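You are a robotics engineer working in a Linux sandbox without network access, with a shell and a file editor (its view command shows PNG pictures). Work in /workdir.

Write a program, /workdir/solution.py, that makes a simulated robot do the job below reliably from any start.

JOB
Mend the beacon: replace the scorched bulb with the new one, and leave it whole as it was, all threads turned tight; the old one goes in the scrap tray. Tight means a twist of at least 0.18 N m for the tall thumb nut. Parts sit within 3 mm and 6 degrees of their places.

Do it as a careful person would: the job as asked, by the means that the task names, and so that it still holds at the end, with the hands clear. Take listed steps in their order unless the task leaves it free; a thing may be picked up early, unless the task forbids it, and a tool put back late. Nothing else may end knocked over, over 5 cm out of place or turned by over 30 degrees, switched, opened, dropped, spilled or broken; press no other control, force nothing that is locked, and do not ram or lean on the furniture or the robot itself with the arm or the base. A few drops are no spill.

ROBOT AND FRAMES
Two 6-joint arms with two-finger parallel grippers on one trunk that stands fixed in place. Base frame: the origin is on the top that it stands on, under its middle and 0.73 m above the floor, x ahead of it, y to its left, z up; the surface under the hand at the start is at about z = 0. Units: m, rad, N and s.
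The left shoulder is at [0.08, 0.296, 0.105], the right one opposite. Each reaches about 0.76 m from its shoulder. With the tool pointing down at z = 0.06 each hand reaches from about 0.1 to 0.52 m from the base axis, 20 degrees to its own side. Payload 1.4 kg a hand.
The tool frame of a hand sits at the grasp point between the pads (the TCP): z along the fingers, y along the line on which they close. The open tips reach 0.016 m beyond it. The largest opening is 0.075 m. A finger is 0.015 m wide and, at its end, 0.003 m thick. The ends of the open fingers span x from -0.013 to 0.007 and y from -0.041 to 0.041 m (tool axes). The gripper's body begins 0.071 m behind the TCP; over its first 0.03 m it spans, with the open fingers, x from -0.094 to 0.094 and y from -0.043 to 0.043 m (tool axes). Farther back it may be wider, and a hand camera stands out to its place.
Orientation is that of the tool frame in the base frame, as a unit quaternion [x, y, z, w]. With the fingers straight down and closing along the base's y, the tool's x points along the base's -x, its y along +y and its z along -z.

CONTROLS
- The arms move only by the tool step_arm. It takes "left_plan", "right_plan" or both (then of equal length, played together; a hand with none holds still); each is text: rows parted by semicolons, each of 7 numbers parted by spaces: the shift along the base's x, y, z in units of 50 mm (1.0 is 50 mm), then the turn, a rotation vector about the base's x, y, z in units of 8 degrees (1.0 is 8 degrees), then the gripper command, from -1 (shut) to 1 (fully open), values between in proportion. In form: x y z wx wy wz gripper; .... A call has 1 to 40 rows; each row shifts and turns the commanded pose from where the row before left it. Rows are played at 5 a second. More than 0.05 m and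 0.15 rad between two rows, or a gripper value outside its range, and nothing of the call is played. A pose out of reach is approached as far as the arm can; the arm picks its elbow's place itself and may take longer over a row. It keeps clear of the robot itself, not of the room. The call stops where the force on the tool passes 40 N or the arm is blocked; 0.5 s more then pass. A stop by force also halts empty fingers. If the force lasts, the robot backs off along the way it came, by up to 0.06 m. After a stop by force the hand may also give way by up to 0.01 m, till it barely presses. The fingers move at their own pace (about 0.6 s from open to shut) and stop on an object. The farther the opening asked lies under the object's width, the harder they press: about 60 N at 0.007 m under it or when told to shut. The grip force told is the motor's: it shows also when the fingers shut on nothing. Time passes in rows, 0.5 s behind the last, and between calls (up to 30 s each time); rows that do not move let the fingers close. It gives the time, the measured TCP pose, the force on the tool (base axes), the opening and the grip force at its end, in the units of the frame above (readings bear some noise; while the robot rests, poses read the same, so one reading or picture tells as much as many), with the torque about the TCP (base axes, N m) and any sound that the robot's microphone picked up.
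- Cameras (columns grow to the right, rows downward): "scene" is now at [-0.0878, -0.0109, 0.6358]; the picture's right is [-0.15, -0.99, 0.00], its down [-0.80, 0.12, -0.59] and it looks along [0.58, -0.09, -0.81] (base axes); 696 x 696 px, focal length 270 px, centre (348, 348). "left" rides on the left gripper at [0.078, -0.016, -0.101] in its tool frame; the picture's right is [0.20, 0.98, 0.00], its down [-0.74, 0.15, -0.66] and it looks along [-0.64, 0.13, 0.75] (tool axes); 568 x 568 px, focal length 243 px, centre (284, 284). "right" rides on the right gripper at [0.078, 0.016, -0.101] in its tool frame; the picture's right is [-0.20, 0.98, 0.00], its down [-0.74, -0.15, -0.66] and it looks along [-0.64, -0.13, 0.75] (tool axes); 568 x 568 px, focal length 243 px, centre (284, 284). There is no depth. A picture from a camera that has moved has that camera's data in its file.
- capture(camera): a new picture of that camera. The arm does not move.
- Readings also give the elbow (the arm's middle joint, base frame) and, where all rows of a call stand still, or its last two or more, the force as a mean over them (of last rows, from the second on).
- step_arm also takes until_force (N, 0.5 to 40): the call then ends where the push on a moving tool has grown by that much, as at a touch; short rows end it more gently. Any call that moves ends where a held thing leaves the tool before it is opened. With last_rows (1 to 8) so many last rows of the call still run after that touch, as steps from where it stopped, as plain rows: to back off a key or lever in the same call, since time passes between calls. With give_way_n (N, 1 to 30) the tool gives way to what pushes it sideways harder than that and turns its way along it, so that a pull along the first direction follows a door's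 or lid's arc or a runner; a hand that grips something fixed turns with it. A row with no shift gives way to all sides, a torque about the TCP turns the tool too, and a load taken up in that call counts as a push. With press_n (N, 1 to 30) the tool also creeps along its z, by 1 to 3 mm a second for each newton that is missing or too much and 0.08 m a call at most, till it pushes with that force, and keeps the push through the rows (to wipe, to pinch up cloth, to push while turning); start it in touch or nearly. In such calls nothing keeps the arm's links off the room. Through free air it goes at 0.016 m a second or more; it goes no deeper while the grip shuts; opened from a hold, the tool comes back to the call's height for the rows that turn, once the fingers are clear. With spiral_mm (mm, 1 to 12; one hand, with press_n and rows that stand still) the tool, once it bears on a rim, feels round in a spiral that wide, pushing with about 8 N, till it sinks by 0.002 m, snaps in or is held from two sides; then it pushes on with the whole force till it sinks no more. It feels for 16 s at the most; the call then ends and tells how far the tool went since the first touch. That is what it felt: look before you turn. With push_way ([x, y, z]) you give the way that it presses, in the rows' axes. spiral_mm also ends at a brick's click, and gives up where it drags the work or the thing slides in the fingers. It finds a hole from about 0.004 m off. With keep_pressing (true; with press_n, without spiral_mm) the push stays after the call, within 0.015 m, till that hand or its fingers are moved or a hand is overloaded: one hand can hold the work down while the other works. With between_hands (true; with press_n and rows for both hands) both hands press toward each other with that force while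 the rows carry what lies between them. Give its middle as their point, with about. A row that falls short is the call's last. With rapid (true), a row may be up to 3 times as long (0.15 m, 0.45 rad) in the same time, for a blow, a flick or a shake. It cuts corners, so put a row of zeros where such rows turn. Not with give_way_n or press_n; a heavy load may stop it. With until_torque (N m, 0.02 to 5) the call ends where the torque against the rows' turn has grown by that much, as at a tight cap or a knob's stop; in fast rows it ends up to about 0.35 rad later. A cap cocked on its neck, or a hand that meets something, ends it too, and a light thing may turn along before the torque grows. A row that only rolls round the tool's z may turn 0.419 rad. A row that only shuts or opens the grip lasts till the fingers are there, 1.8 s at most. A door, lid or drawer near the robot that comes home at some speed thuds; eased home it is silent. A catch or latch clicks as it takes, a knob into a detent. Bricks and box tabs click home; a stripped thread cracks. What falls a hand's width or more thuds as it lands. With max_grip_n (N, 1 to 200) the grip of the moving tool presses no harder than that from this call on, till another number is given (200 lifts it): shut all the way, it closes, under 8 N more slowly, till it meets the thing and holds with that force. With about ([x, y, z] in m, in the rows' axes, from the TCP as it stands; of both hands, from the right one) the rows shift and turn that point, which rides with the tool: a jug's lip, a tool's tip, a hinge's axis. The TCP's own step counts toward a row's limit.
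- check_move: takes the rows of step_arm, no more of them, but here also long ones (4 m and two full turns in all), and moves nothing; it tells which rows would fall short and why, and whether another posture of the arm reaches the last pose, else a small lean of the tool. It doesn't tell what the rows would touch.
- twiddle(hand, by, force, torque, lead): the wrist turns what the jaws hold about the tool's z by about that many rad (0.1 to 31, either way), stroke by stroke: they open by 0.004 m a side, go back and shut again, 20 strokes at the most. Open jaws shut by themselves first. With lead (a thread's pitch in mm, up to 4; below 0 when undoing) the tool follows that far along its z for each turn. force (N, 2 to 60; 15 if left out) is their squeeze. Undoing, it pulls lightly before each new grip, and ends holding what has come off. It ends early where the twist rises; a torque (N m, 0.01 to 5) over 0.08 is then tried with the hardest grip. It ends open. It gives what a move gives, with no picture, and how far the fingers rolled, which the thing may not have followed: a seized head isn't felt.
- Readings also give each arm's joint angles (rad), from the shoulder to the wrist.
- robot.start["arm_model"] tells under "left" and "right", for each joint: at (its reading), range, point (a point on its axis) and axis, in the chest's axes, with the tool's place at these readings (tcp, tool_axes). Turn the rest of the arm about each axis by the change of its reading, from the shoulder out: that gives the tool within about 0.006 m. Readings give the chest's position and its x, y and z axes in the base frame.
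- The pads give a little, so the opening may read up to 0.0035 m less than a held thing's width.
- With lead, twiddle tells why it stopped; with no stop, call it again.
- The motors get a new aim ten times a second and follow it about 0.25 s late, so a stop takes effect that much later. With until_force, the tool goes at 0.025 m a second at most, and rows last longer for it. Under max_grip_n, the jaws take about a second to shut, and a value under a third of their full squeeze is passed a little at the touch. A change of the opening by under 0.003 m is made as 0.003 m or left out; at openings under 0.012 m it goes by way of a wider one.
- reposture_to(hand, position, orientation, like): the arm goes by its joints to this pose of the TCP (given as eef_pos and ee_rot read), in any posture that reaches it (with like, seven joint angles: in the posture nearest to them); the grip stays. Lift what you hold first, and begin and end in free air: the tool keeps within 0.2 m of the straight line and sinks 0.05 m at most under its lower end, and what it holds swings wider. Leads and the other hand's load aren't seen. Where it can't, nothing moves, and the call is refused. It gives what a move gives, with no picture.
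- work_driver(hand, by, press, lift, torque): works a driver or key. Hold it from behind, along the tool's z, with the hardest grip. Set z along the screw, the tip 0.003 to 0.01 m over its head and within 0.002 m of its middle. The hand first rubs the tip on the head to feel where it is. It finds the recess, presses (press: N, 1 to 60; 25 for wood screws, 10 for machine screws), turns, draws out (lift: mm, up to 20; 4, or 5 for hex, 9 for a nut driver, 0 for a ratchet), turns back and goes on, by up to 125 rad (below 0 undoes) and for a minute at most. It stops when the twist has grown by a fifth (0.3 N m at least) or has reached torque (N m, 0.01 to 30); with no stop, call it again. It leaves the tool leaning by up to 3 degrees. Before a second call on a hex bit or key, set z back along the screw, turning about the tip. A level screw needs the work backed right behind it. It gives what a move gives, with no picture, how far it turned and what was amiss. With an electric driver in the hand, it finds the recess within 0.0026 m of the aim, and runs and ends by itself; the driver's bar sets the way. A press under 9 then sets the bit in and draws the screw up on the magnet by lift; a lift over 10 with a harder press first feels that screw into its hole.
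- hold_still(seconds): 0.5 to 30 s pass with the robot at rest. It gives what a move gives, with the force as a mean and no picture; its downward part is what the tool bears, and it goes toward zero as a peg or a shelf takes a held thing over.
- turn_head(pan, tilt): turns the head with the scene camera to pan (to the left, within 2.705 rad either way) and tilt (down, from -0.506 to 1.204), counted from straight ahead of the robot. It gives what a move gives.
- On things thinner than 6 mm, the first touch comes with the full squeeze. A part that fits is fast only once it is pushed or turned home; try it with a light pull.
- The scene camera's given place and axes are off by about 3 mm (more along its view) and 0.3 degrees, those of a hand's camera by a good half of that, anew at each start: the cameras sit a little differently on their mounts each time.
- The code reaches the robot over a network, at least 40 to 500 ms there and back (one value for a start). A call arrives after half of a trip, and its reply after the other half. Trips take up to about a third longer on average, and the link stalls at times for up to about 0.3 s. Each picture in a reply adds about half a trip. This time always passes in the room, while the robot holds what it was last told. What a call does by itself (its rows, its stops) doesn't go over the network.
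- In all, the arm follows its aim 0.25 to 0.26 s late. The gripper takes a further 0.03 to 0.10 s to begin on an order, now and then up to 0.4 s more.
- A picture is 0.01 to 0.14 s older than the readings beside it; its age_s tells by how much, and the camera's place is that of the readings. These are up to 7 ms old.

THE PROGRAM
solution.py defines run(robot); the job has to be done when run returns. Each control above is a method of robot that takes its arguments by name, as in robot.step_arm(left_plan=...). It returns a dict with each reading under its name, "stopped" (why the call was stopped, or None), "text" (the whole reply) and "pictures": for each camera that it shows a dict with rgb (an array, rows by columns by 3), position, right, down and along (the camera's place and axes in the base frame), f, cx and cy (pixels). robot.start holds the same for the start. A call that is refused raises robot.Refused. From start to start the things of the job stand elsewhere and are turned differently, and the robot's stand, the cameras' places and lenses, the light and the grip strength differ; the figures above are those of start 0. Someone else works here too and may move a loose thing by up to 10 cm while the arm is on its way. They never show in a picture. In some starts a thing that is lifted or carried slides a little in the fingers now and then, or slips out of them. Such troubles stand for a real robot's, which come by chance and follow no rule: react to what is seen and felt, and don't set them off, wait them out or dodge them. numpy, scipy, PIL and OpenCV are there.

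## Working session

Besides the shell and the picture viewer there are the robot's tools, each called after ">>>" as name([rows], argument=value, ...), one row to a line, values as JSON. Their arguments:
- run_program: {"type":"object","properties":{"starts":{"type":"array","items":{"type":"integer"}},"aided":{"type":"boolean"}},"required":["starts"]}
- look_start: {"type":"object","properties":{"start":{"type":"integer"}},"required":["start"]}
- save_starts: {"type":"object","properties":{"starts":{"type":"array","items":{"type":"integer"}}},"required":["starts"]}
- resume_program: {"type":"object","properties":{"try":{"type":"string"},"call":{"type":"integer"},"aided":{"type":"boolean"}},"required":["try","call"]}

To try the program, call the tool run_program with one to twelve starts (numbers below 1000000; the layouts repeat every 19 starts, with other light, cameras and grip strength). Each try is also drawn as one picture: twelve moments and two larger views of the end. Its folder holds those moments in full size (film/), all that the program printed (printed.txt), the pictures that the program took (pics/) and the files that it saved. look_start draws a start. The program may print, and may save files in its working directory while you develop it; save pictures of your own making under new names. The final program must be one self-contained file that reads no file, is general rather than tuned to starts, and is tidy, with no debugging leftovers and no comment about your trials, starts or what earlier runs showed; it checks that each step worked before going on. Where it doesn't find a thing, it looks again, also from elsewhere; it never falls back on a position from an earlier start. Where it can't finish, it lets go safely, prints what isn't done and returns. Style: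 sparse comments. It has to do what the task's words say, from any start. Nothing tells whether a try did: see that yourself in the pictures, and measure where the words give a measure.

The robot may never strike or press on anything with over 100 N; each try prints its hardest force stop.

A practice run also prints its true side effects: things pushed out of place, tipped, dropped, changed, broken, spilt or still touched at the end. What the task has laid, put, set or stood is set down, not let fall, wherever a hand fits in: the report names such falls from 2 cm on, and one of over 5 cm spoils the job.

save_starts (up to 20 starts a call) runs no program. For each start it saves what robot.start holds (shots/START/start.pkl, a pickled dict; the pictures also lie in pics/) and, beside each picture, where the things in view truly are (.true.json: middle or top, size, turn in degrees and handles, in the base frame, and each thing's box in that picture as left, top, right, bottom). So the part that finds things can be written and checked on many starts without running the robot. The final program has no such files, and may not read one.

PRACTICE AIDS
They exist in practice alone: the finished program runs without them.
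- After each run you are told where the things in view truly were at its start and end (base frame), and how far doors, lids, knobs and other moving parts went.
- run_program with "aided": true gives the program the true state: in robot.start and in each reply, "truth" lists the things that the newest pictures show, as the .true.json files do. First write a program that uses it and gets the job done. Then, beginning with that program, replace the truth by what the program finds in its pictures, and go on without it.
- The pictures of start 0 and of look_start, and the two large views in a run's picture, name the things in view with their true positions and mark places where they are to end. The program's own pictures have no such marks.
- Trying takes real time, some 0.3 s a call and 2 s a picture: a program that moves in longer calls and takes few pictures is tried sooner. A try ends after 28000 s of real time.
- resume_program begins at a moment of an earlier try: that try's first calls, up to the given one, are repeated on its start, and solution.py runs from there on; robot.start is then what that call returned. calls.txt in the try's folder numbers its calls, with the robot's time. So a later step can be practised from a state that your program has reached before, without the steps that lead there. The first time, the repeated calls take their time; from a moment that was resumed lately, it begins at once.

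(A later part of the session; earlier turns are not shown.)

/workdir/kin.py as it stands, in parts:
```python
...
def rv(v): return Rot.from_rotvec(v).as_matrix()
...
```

View /workdir/v/m.png

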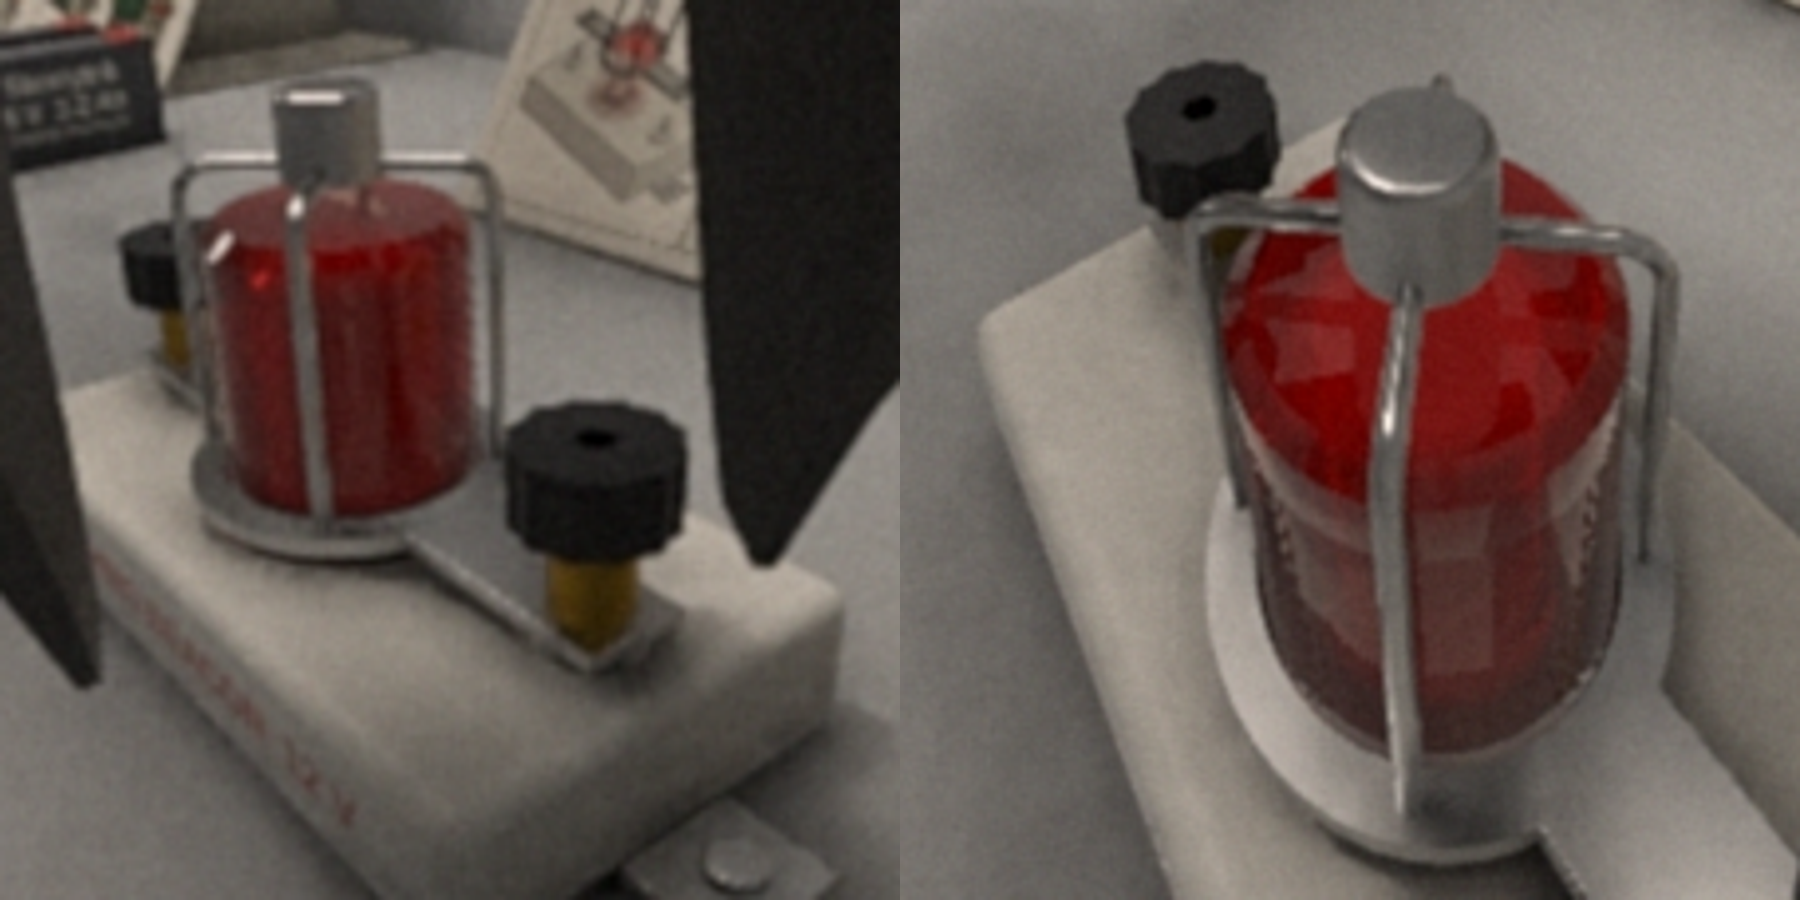

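```bash
cd /workdir; cat > fit0.py <<'EOF'
import numpy as np, cv2, pickle
from scipy.spatial import ConvexHull
from scipy.ndimage import map_coordinates
from kin import *
def T(R=np.eye(3),p=(0,0,0)):
    M=np.eye(4);M[:3,:3]=R;M[:3,3]=p;return M
def ap(M,P): return np.asarray(P)@M[:3,:3].T+M[:3,3]
def ex(x): return T(rv(x[3:]),x[:3])
def lg(M): return np.r_[M[:3,3],Rot.from_matrix(M[:3,:3]).as_rotvec()]
inv=np.linalg.inv
def camT(p):
    u,_,v=np.linalg.svd(np.array([p['right'],p['down'],p['along']]).T); return T(u@v,p['position'])
def cyl(r,z0,z1,x=0,y=0,e=0,n=36):
    a=np.arange(n)*2*np.pi/n
    prof=[(r,z0)]+([(r-e+e*np.cos(b),z1-e+e*np.sin(b)) for b in np.linspace(0,np.pi/2,4)] if e else [(r,z1)])
    return np.array([(x+q*np.cos(t),y+q*np.sin(t),z) for q,z in prof for t in a])
def box(x0,x1,y0,y1,z0,z1,e=0):
    if not e: return np.array([(x,y,z) for x in (x0,x1) for y in (y0,y1) for z in (z0,z1)])
    d=np.array([(np.cos(a)*np.cos(b),np.sin(a)*np.cos(b),np.sin(b)) for a in np.linspace(0,np.pi/2,4) for b in np.linspace(0,np.pi/2,4)])
    c=np.array([x0+x1,y0+y1,z0+z1])/2;h=np.array([x1-x0,y1-y0,z1-z0])/2-e
    return np.vstack([c+np.array([i,j,k])*(h+e*d) for i in(-1,1) for j in(-1,1) for k in(-1,1)])
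def rod(a,b,r):
    a=np.array(a,float);b=np.array(b,float);d=(b-a)/np.linalg.norm(b-a)
    u=np.cross(d,[0.3,0.5,0.8]);u/=np.linalg.norm(u);v=np.cross(d,u)
    return np.array([p+r*(u*np.cos(t)+v*np.sin(t)) for p in(a,b) for t in np.arange(12)*np.pi/6])
def planes(V): return np.unique(np.round(ConvexHull(V).equations,7),axis=0)
def hidden(E,o,P,slack=3e-4):
    D=P-o; den=D@E[:,:3].T; num=-(E[:,:3]@o+E[:,3])
    t=num/np.where(np.abs(den)<1e-12,1e-12,den)
    t0=np.where(den<0,t,-9).max(1);t1=np.where(den>=0,t,9).min(1)
    return (t0<t1)&(t1>0)&(t0<1-slack/np.linalg.norm(D,axis=1))
class Pic:
    def __init__(s,p):
        s.rgb=p['rgb'];s.f=p['f'];s.c=np.array([p['cx'],p['cy']])-0.5;s.T=camT(p)
        a=cv2.GaussianBlur(s.rgb.astype(np.float32),(0,0),0.7)
        b=np.log(cv2.GaussianBlur(s.rgb.astype(np.float32),(0,0),1.0)+12)
        s.F=np.dstack([a.mean(2),b[...,0]-b[...,2],b[...,0]-b[...,1]])
    def uv(s,Pc): return s.c+s.f*Pc[...,:2]/np.maximum(Pc[...,2:],1e-3)
    def at(s,uv):
        sh=uv.shape[:-1];u=uv.reshape(-1,1,2).astype(np.float32)
        return np.stack([map_coordinates(s.F[...,k],[u[:,0,1],u[:,0,0]],order=1,mode='nearest') for k in range(3)],-1).reshape(*sh,3)
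def outline(pic,M,V,step=2.5):
    Pc=ap(M,V)
    if Pc[:,2].min()<0.005: return None
    uv=pic.uv(Pc);h=cv2.convexHull(uv.astype(np.float32),returnPoints=False).ravel()
    j=np.roll(h,-1);d=uv[j]-uv[h];L=np.linalg.norm(d,axis=1);cs=np.r_[0,np.cumsum(L)]
    s=np.arange(step/2,min(cs[-1],4000),step);k=np.searchsorted(cs,s)-1;t=(s-cs[k])/L[k]
    za,zb=Pc[h[k],2],Pc[j[k],2];t=t*za/(t*za+(1-t)*zb)
    n=np.c_[d[k,1],-d[k,0]]/L[k,None]
    n*=np.sign(((uv[h[k]]-uv.mean(0))*n).sum(1))[:,None]
    return h[k],j[k],t,n
def samples(pic,M,parts,mask=None):
    o=inv(M)[:3,3];S=[]
    for i,(V,E,kind) in enumerate(parts):
        if kind is None: continue
        r=outline(pic,M,V)
        if r is None: continue
        a,b,t,n=r;P=V[a]*(1-t[:,None])+V[b]*t[:,None]
        S.append((np.full(len(a),i),a,b,t,n,P))
    I,a,b,t,n,P=[np.concatenate(x) for x in zip(*S)]
    Pc=ap(M,P);uv=pic.uv(Pc);ok=(uv>4).all(1)&(uv<pic.rgb.shape[0]-5).all(1)&(P[:,2]>0.0015)
    if mask is not None: ok[ok]&=~mask[uv[ok,1].astype(int),uv[ok,0].astype(int)]
    off=np.c_[n,0*t]*Pc[:,2:]/pic.f@M[:3,:3]
    for i,(V,E,kind) in enumerate(parts):
        for k,sl in ((0,3e-4),(2.5,2e-3),(-2.5,2e-3)):
            w=np.where(ok&(I!=i))[0]
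            ok[w]&=~hidden(E,o,P[w]+k*off[w],sl)
    return [x[ok] for x in (I,a,b,t,n,P)]
def response(pic,uv,n,kinds,R):
    s=np.arange(-R-1,R+1.01,0.5)
    F=pic.at(uv[:,None]+s[None,:,None]*n[:,None])
    g=F[:,:-4]-F[:,4:]; g[...,0]/=(F[:,:-4,0]+F[:,4:,0])/2+25
    g2=F[:,:-4,0]-F[:,4:,0]
    k=kinds[:,None]
    sc=np.where(k=='dark',-g2/(F[...,0].mean(1,keepdims=True)+25),np.where(k=='warm',np.abs(g[...,0])*0.7+2.5*g[...,1],np.where(k=='red',0.6*g[...,2],np.sqrt(g[...,0]**2+g[...,1]**2+g[...,2]**2))))
    return s[2:-2],sc
def match(pic,uv,n,kinds,R):
    s,sc=response(pic,uv,n,kinds,R)
    w=np.clip(sc,0,None)*np.exp(-0.5*(s/R)**2*1.5)
    pk=(sc[:,1:-1]>=sc[:,:-2])&(sc[:,1:-1]>=sc[:,2:]);k=np.argmax(w[:,1:-1]*pk,1)+1;i=np.arange(len(k))
    a,b,c=sc[i,k-1],sc[i,k],sc[i,k+1]
    d=s[k]+0.5*np.clip(0.5*(a-c)/np.minimum(a-2*b+c,-1e-9),-1,1)
    return d,np.clip((b-0.03)/0.12,0,1)*pk[i,k-1]
def coarse(pic,M,parts,mask,R=36):
    I,a,b,t,n,P=samples(pic,M,parts,None);kinds=np.array([p[2] or '' for p in parts])[I]
    G=cv2.GaussianBlur(pic.F,(0,0),1.5);gx=cv2.Sobel(G,-1,1,0)/4;gy=cv2.Sobel(G,-1,0,1)/4
    gx[...,0]/=G[...,0]+25;gy[...,0]/=G[...,0]+25
    if mask is not None: gx[mask]=0;gy[mask]=0
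    best=(-1e9,)
    for rz in np.radians(np.arange(-6,7,3)):
      for rx in np.arange(-R,R+1,3)/pic.f:
        for ry in np.arange(-R,R+1,3)/pic.f:
            M2=T(rv([rx,ry,rz]))@M;uv=np.clip(np.round(pic.uv(ap(M2,P[::2]))).astype(int),0,pic.rgb.shape[0]-1)
            g=-(gx[uv[:,1],uv[:,0]]*n[::2,:1]+gy[uv[:,1],uv[:,0]]*n[::2,1:]);k=kinds[::2]
            sc=np.where(k=='dark',-g[:,0],np.where(k=='warm',4*g[:,1]+np.abs(g[:,0])*.3,np.where(k=='red',g[:,2],0.3*np.abs(g[:,0]))))
            v=np.clip(sc,-0.15,0.15).sum()
            if v>best[0]:best=(v,M2)
    return best[1]
def refine(pic,M,parts,mask,Rs=(8,6,4,3,2,2)):
    for R in Rs:
        I,a,b,t,n,P=S=samples(pic,M,parts,mask);kinds=np.array([p[2] or '' for p in parts])[I]
        uv=pic.uv(ap(M,P));d,w=match(pic,uv,n,kinds,R);tgt=uv+d[:,None]*n
        for it in range(6):
            Pc=ap(M,P);r=((tgt-pic.uv(Pc))*n).sum(1)
            gp=pic.f/Pc[:,2:]*np.c_[n,-(n*Pc[:,:2]).sum(1)/Pc[:,2]];J=np.c_[gp,np.cross(Pc,gp)]
            W=w/(1+(r/(0.22*R))**2)**2
            x=np.linalg.solve(J.T@(J*W[:,None])+np.diag([1e4]*3+[1e3]*3),J.T@(W*r));M=ex(x)@M
    return M,S,tgt,w,r
def draw(pic,M,S,tgt,w,r,k=4):
    uv=pic.uv(ap(M,S[5]));lo=np.maximum(uv.min(0).astype(int)-15,0);hi=uv.max(0).astype(int)+15
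    im=cv2.resize(pic.rgb[lo[1]:hi[1],lo[0]:hi[0]],None,fx=k,fy=k,interpolation=cv2.INTER_CUBIC)
    for u,g,ww,rr in zip(uv,tgt,w,r):
        cv2.circle(im,tuple(((u-lo+.5)*k).astype(int)),1,(0,255,0) if ww>0.2 and abs(rr)<0.8 else (0,80,255),-1)
    return im[::-1,::-1]
def tile(ims,out,cols=3,size=600):
    W=np.zeros((size*((len(ims)+cols-1)//cols),size*cols,3),np.uint8)
    for i,im in enumerate(ims):
        f=size/max(im.shape[:2]);im=cv2.resize(np.ascontiguousarray(im),None,fx=f,fy=f,interpolation=cv2.INTER_AREA if f<1 else cv2.INTER_CUBIC)[:size,:size]
        W[i//cols*size:i//cols*size+im.shape[0],i%cols*size:i%cols*size+im.shape[1]]=im
    cv2.imwrite(out,W[...,::-1])
def gripmask(rgb):
    g=cv2.GaussianBlur(rgb.mean(2).astype(np.float32),(0,0),1);m=(g<65).astype(np.uint8);m[:225]=0
    n,l=cv2.connectedComponents(m);m=(l==l[540,300]).astype(np.uint8)
    return cv2.dilate(m,np.ones((9,9)))>0
DIM=dict(L=.08,W=.036,H=.028,e=.003,nr=.0125,n0=.050,n1=.063,sr=.006,kr=.008,k0=.086,k1=.103,lr=.0235,l1=.082,le=.004,rr=.031,sw=.01,sl=.074,tw=.01,tl=.1,th=.002,hr=.003,wr=.029,wz=.088,ww=.0015)
def model(D):
    g=type('g',(),D);P=[(box(-g.L,g.L,-g.W,g.W,-.01,g.H,g.e),'warm'),(cyl(g.lr,.035,g.l1,e=g.le),'red'),(cyl(g.kr,g.k0,g.k1,e=.001),'any'),(cyl(g.rr,.032,.035),'any'),(box(-g.sl,g.sl,-g.sw,g.sw,.032,.035),'any'),(box(-g.tl,g.tl,-g.tw,g.tw,0,g.th),'any')]
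    for x in(-.064,.064): P+=[(cyl(g.nr,g.n0,g.n1,x),'dark'),(cyl(g.sr,.035,g.n0,x),'warm'),(cyl(g.hr,.063,.0635,x,n=16),'dark')]
    for a in np.radians([45,135,225,315]):
        c,s=g.wr*np.cos(a),g.wr*np.sin(a);P+=[(rod((c,s,.035),(c,s,g.wz),g.ww),None),(rod((0,0,g.wz),(c,s,g.wz),g.ww),None)]
    return P
def withplanes(P): return [(V,planes(V),k) for V,k in P]
if __name__=='__main__':
    L=pickle.load(open('runs/003_start2/log.pkl','rb'))['log'][:32]
    B=T(rv([0,0,-np.pi/2]),[.24,.01,0]);parts=withplanes(model(DIM));ims=[];Ms=[]
    for e in L:
        pic=Pic(e['pic']);mask=gripmask(pic.rgb);M0=inv(pic.T)@B
        M=coarse(pic,M0,parts,mask);o=refine(pic,M,parts,mask);Ms.append(o[0]);ims.append(draw(pic,*o))
        C=B@inv(o[0]);print(e['cam'],np.round((C[:3,3]-pic.T[:3,3])*1e3,1),np.round(np.degrees(lg(C@inv(pic.T))[3:]),2),len(o[3]),round(((o[3]>.2)&(np.abs(o[4])<.8)).mean(),2))
    pickle.dump(Ms,open('Ms.pkl','wb'))
    tile([ims[i] for i in (0,4,8,14,20,23)],'v/m.png')
EOF
time python fit0.py
```

```text
right [ 3.5 -4.6 -0.4] [-2.91 -0.97  3.87] 442 0.49
right [ 4.3 -5.  -0.8] [-2.79 -0.63  4.21] 484 0.46
right [ 1.5 -5.  -1.7] [-3.41 -2.16  3.42] 488 0.35
right [ 7.5 -4.   2.2] [-2.28  1.1   4.04] 329 0.51
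right [11.2  0.4 -0.6] [-2.06  1.45  3.37] 418 0.41
right [ 1.3  5.7 -1.1] [-2.36 -1.64  4.38] 399 0.46
right [10.3 -5.3  2.1] [-1.72  1.97  4.1 ] 361 0.55
right [ 1.3 -3.9 -0. ] [-2.83  0.75  4.02] 336 0.53
right [10.3 -0.2  2.2] [-3.13  5.38  3.89] 444 0.4
right [10.5 -6.5  1.9] [-1.57  1.83  3.78] 352 0.55
right [11.  -4.4  0.5] [-1.15  0.84  3.47] 391 0.47
right [ 6.4 -2.4  5.5] [-4.2   2.08  2.59] 339 0.46
right [ 9.9 -5.9  2.4] [-2.11  1.72  3.92] 395 0.52
right [ 9.5 -4.1  3.7] [-2.57  1.4   4.09] 269 0.52
right [ 4.3 -8.5  2.6] [-2.47 -0.01  3.66] 243 0.55
right [ 8.7 -5.7  4.4] [-2.99  0.89  3.6 ] 235 0.62
left [-4.1 -5.1 -0.1] [0.76 0.92 3.48] 493 0.4
left [-2.2  1.8 -2.3] [-1.41  1.35  2.13] 458 0.41
left [ 5.9 -2.4  1.9] [-0.23  6.3   2.73] 556 0.39
left [7.5 0.4 2.6] [0.33 3.46 0.73] 233 0.52
left [-1.3 -3.9 -3.8] [ 0.02 -0.27  2.49] 426 0.55
left [ 4.1 -3.7 -1.7] [0.12 0.41 2.51] 460 0.47
left [-4.4 -6.2 -0.5] [ 1.23 -0.02  3.86] 314 0.45
left [-5.2  0.9 -2.4] [0.32 0.09 3.44] 410 0.43
left [ 8.3  3.8 -1.5] [1.07 3.6  1.81] 378 0.35
left [-1.9  0.8 -3.1] [-0.75  0.54  1.96] 287 0.45
left [ 3.3  0.6 -7.7] [-2.14  1.03  1.84] 359 0.44
left [-1.4  0.4 -2.3] [0.43 1.28 2.33] 386 0.48
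left [-4.5 -8.5 -0.4] [2.   0.42 4.16] 302 0.44
left [  3.3 -10.1   9.3] [3.8  2.65 2.4 ] 127 0.65
left [-9.1 -6.2  5.1] [1.55 1.15 4.86] 203 0.62
left [-7.2 -6.2  4.7] [1.12 1.29 4.37] 236 0.52
real	0m13.672s
user	0m13.269s
sys	0m0.412s
```

View /workdir/v/m.png

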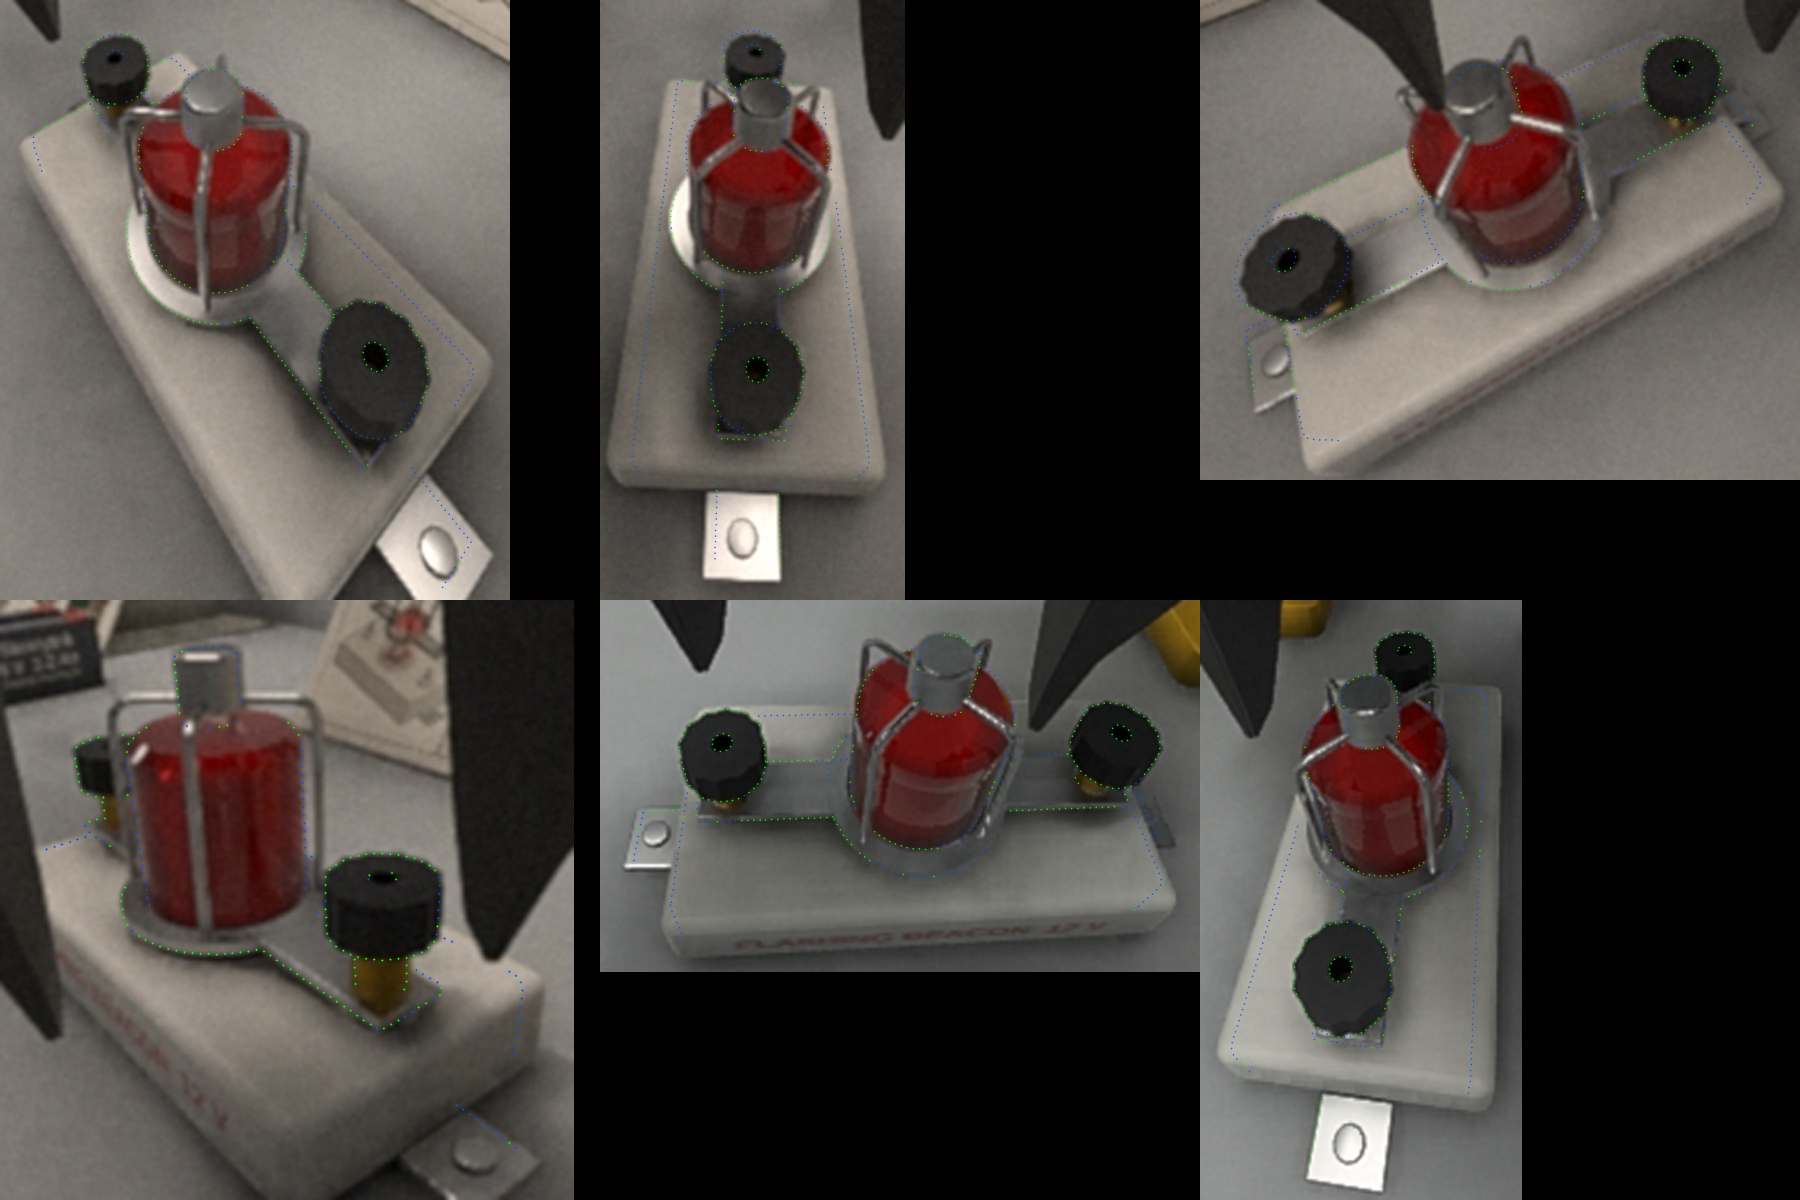

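```bash
cd /workdir; cat > ba0.py <<'EOF'
from fit0 import *
import fit0
def bundle(pics,masks,Ms,D,model,free,iters=4,R=3):
    for it in range(iters):
        base=model(D);parts=withplanes(base);dV=[]
        for k in free:
            D2=dict(D);D2[k]+=1e-4;dV.append([(a[0]-b[0])/1e-4 for a,b in zip(model(D2),base)])
        Hs=np.eye(len(free))*1e3;gs=np.zeros(len(free));outs=[]
        for i,(pic,mask) in enumerate(zip(pics,masks)):
            o=refine(pic,Ms[i],parts,mask,(R,R));Ms[i]=M=o[0];outs.append(o);(I,a,b,t,n,P),tgt,w,r=o[1:]
            Pc=ap(M,P);gp=pic.f/Pc[:,2:]*np.c_[n,-(n*Pc[:,:2]).sum(1)/Pc[:,2]];J=np.c_[gp,np.cross(Pc,gp)]
            K=np.array([[ (dv[I[m]][a[m]]*(1-t[m])+dv[I[m]][b[m]]*t[m]) for m in range(len(I))] for dv in dV])
            K=np.einsum('kmi,mi->mk',K@M[:3,:3].T,gp);W=w/(1+(r/(0.35*R))**2)**2
            A=J.T@(J*W[:,None])+np.eye(6);Bm=J.T@(K*W[:,None])
            Hs+=K.T@(K*W[:,None])-Bm.T@np.linalg.solve(A,Bm);gs+=K.T@(W*r)-Bm.T@np.linalg.solve(A,J.T@(W*r))
        x=np.linalg.solve(Hs,gs)
        for k,v in zip(free,x):D[k]+=v
        print({k:round(float(D[k])*1e3,2) for k in free},np.mean([((o[3]>.2)&(np.abs(o[4])<.8)).mean() for o in outs]))
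    return outs
if __name__=='__main__':
    L=pickle.load(open('runs/003_start2/log.pkl','rb'))['log'][:32]
    B=T(rv([0,0,-np.pi/2]),[.24,.01,0]);D=dict(DIM,W=.04,tw=.012,tl=.104);parts=withplanes(model(D))
    pics=[Pic(e['pic']) for e in L];masks=[gripmask(p.rgb) for p in pics]
    Ms=[refine(p,coarse(p,inv(p.T)@B,parts,m),parts,m)[0] for p,m in zip(pics,masks)]
    outs=bundle(pics,masks,Ms,D,model,'L W H e nr n0 sr kr k0 k1 lr l1 le rr sw sl tw tl th hr'.split(),6)
    for e,pic,o in zip(L,pics,outs):
        C=B@inv(o[0]);print(e['cam'],np.round((C[:3,3]-pic.T[:3,3])*1e3,1),np.round(np.degrees(lg(C@inv(pic.T))[3:]),2),len(o[3]),round(((o[3]>.2)&(np.abs(o[4])<.8)).mean(),2),e['r'][e['cam']+'_joint angles'])
    pickle.dump(Ms,open('Ms.pkl','wb'))
    tile([draw(pics[i],*outs[i]) for i in (0,4,8,14,20,23)],'v/m.png',size=500)
EOF
time python ba0.py
```

```text
{'L': 80.48, 'W': 40.43, 'H': 28.91, 'e': 3.62, 'nr': 12.66, 'n0': 50.28, 'sr': 6.15, 'kr': 8.36, 'k0': 86.69, 'k1': 102.97, 'lr': 23.32, 'l1': 81.37, 'le': 3.5, 'rr': 30.94, 'sw': 9.79, 'sl': 73.75, 'tw': 11.83, 'tl': 104.08, 'th': 2.12, 'hr': 2.99} 0.548710808997084
{'L': 80.95, 'W': 40.89, 'H': 29.5, 'e': 4.07, 'nr': 12.74, 'n0': 50.44, 'sr': 6.16, 'kr': 8.63, 'k0': 87.15, 'k1': 102.8, 'lr': 23.19, 'l1': 81.52, 'le': 3.81, 'rr': 30.88, 'sw': 9.65, 'sl': 73.53, 'tw': 11.48, 'tl': 103.98, 'th': 2.61, 'hr': 2.99} 0.6114502262683263
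{'L': 81.6, 'W': 41.44, 'H': 29.54, 'e': 4.61, 'nr': 12.78, 'n0': 50.52, 'sr': 6.19, 'kr': 8.81, 'k0': 87.46, 'k1': 102.7, 'lr': 23.13, 'l1': 81.64, 'le': 4.0, 'rr': 30.87, 'sw': 9.62, 'sl': 73.45, 'tw': 11.28, 'tl': 103.94, 'th': 2.77, 'hr': 2.99} 0.6771462839316762
{'L': 82.26, 'W': 42.06, 'H': 29.18, 'e': 5.16, 'nr': 12.81, 'n0': 50.56, 'sr': 6.23, 'kr': 8.94, 'k0': 87.72, 'k1': 102.64, 'lr': 23.1, 'l1': 81.94, 'le': 4.45, 'rr': 30.88, 'sw': 9.62, 'sl': 73.45, 'tw': 11.33, 'tl': 104.04, 'th': 2.65, 'hr': 2.99} 0.7037273028321398
{'L': 82.62, 'W': 42.45, 'H': 28.84, 'e': 5.35, 'nr': 12.83, 'n0': 50.58, 'sr': 6.27, 'kr': 9.03, 'k0': 87.88, 'k1': 102.57, 'lr': 23.08, 'l1': 82.36, 'le': 5.11, 'rr': 30.91, 'sw': 9.62, 'sl': 73.47, 'tw': 11.41, 'tl': 104.07, 'th': 2.49, 'hr': 2.99} 0.7407715931124863
{'L': 82.75, 'W': 42.61, 'H': 28.69, 'e': 5.4, 'nr': 12.84, 'n0': 50.58, 'sr': 6.25, 'kr': 9.08, 'k0': 87.98, 'k1': 102.53, 'lr': 23.08, 'l1': 82.72, 'le': 5.66, 'rr': 30.94, 'sw': 9.62, 'sl': 73.45, 'tw': 11.5, 'tl': 104.16, 'th': 2.28, 'hr': 2.99} 0.75600382504821
right [ 6.6 -6.7 -0.4] [-2.13 -0.09  3.85] 450 0.78 [1.052, 0.222, 0.0, 1.438, 1.189, 1.576, 0.016]
right [ 5.5 -6.7 -0.7] [-2.08 -0.21  4.18] 490 0.77 [1.049, 0.225, 0.0, 1.536, 1.072, 1.574, -0.002]
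right [ 5.3 -7.  -2.6] [-2.56 -0.97  4.  ] 498 0.7 [1.044, 0.194, 0.0, 1.63, 0.829, 1.571, 0.0]
right [ 5.9 -5.4  1.5] [-1.8   0.54  4.11] 332 0.75 [1.045, 0.248, 0.0, 1.51, 1.278, 1.569, -0.005]
right [ 8.2 -2.3 -1.1] [-1.27  0.17  3.89] 420 0.8 [1.121, 0.262, 0.0, 1.499, 1.281, 1.578, -0.614]
right [ 5.1  3.2 -1.4] [-1.57 -0.28  3.95] 408 0.84 [1.176, 0.168, 0.0, 1.628, 1.255, 1.581, -1.264]
right [ 6.4 -5.7  0.7] [-1.66  0.6   4.23] 371 0.82 [1.054, 0.302, 0.0, 1.44, 1.302, 1.581, -0.01]
right [ 2.3 -7.2  0. ] [-1.76  0.92  4.23] 365 0.74 [0.963, 0.258, 0.0, 1.511, 1.274, 1.56, 0.621]
right [-3.8 -7.7 -2.1] [-1.18  0.79  4.36] 449 0.72 [0.909, 0.164, 0.0, 1.627, 1.253, 1.557, 1.257]
right [ 7.2 -6.7  0.7] [-1.57  0.65  3.97] 367 0.79 [1.035, 0.29, 0.0, 1.45, 1.297, 1.562, 0.017]
right [ 7.5 -5.4 -1.6] [-0.89 -0.59  3.75] 403 0.76 [1.03, 0.272, 0.0, 1.499, 1.225, 1.278, -0.141]
right [ 5.6 -7.1  1.7] [-2.77  1.1   3.72] 358 0.68 [1.066, 0.264, 0.0, 1.51, 1.194, 1.866, 0.122]
right [ 6.2 -6.7  0.3] [-1.93  0.25  4.1 ] 410 0.78 [1.049, 0.248, 0.0, 1.518, 1.182, 1.583, 0.007]
right [ 5.5 -6.3  2.4] [-2.1   0.26  4.06] 280 0.72 [1.044, 0.009, 0.0, 1.782, 1.15, 1.567, -0.003]
right [ 4.8 -8.2  1.3] [-2.44 -0.44  3.93] 250 0.72 [1.04, -0.194, 0.0, 2.185, 0.756, 1.566, 0.0]
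right [ 5.6 -7.9  1.1] [-2.43 -0.54  3.79] 240 0.74 [1.045, -0.225, 0.0, 2.026, 0.939, 1.567, 0.0]
left [-8.3 -6.1 -1.5] [ 0.94 -0.45  3.58] 511 0.75 [1.016, 0.159, 0.0, 1.501, 1.189, 1.571, 0.014]
left [-7.9 -5.4 -1.6] [ 0.85 -0.46  3.51] 517 0.7 [1.018, 0.157, 0.0, 1.621, 1.059, 1.573, -0.005]
left [-8.4 -5.1 -2.5] [0.47 0.05 3.17] 562 0.64 [1.012, 0.127, 0.0, 1.707, 0.81, 1.569, -0.003]
left [-8.1 -5.5 -1.7] [ 1.14 -1.18  3.36] 251 0.8 [1.014, 0.178, 0.0, 1.59, 1.264, 1.571, -0.003]
left [-4.1 -9.3 -3.2] [ 1.29 -0.93  3.29] 445 0.76 [0.934, 0.188, 0.0, 1.588, 1.264, 1.564, 0.611]
left [ 1.7 -7.4 -3.5] [ 1.01 -0.59  2.97] 501 0.77 [0.869, 0.106, 0.0, 1.702, 1.243, 1.553, 1.251]
left [-7.5 -5.8 -1.6] [ 1.23 -1.14  3.48] 330 0.75 [1.007, 0.222, 0.0, 1.545, 1.276, 1.562, 0.01]
left [-9.4 -0.3 -1. ] [ 0.83 -1.28  3.61] 414 0.81 [1.103, 0.195, 0.0, 1.585, 1.264, 1.58, -0.607]
left [-7.4  4.6  0.6] [ 0.83 -1.37  3.41] 398 0.83 [1.154, 0.099, 0.0, 1.703, 1.243, 1.581, -1.265]
left [-8.8 -6.  -1.8] [ 1.19 -1.26  3.16] 304 0.78 [1.023, 0.225, 0.0, 1.541, 1.276, 1.581, -0.007]
left [-6.2 -6.2 -4. ] [ 0.07 -1.41  3.4 ] 424 0.76 [1.03, 0.209, 0.0, 1.58, 1.203, 1.888, 0.15]
left [-9.2 -4.7  0.5] [ 2.11 -0.63  3.23] 405 0.76 [1.002, 0.209, 0.0, 1.583, 1.187, 1.26, -0.129]
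left [-7.7 -5.4 -1.7] [ 1.11 -0.79  3.49] 319 0.74 [1.011, 0.178, 0.0, 1.602, 1.164, 1.56, -0.016]
left [-8.  -5.9  0.7] [ 1.24 -0.55  3.89] 128 0.77 [1.012, -0.059, 0.0, 1.848, 1.154, 1.569, -0.002]
left [-7.9 -5.8  1.5] [1.26 0.23 4.14] 215 0.77 [1.018, -0.272, 0.0, 2.232, 0.782, 1.578, 0.005]
left [-8.6 -4.5  0.2] [ 0.72 -0.13  3.65] 248 0.68 [1.019, -0.291, 0.0, 2.077, 0.955, 1.576, 0.005]
real	0m24.159s
user	0m23.974s
sys	0m0.404s
```

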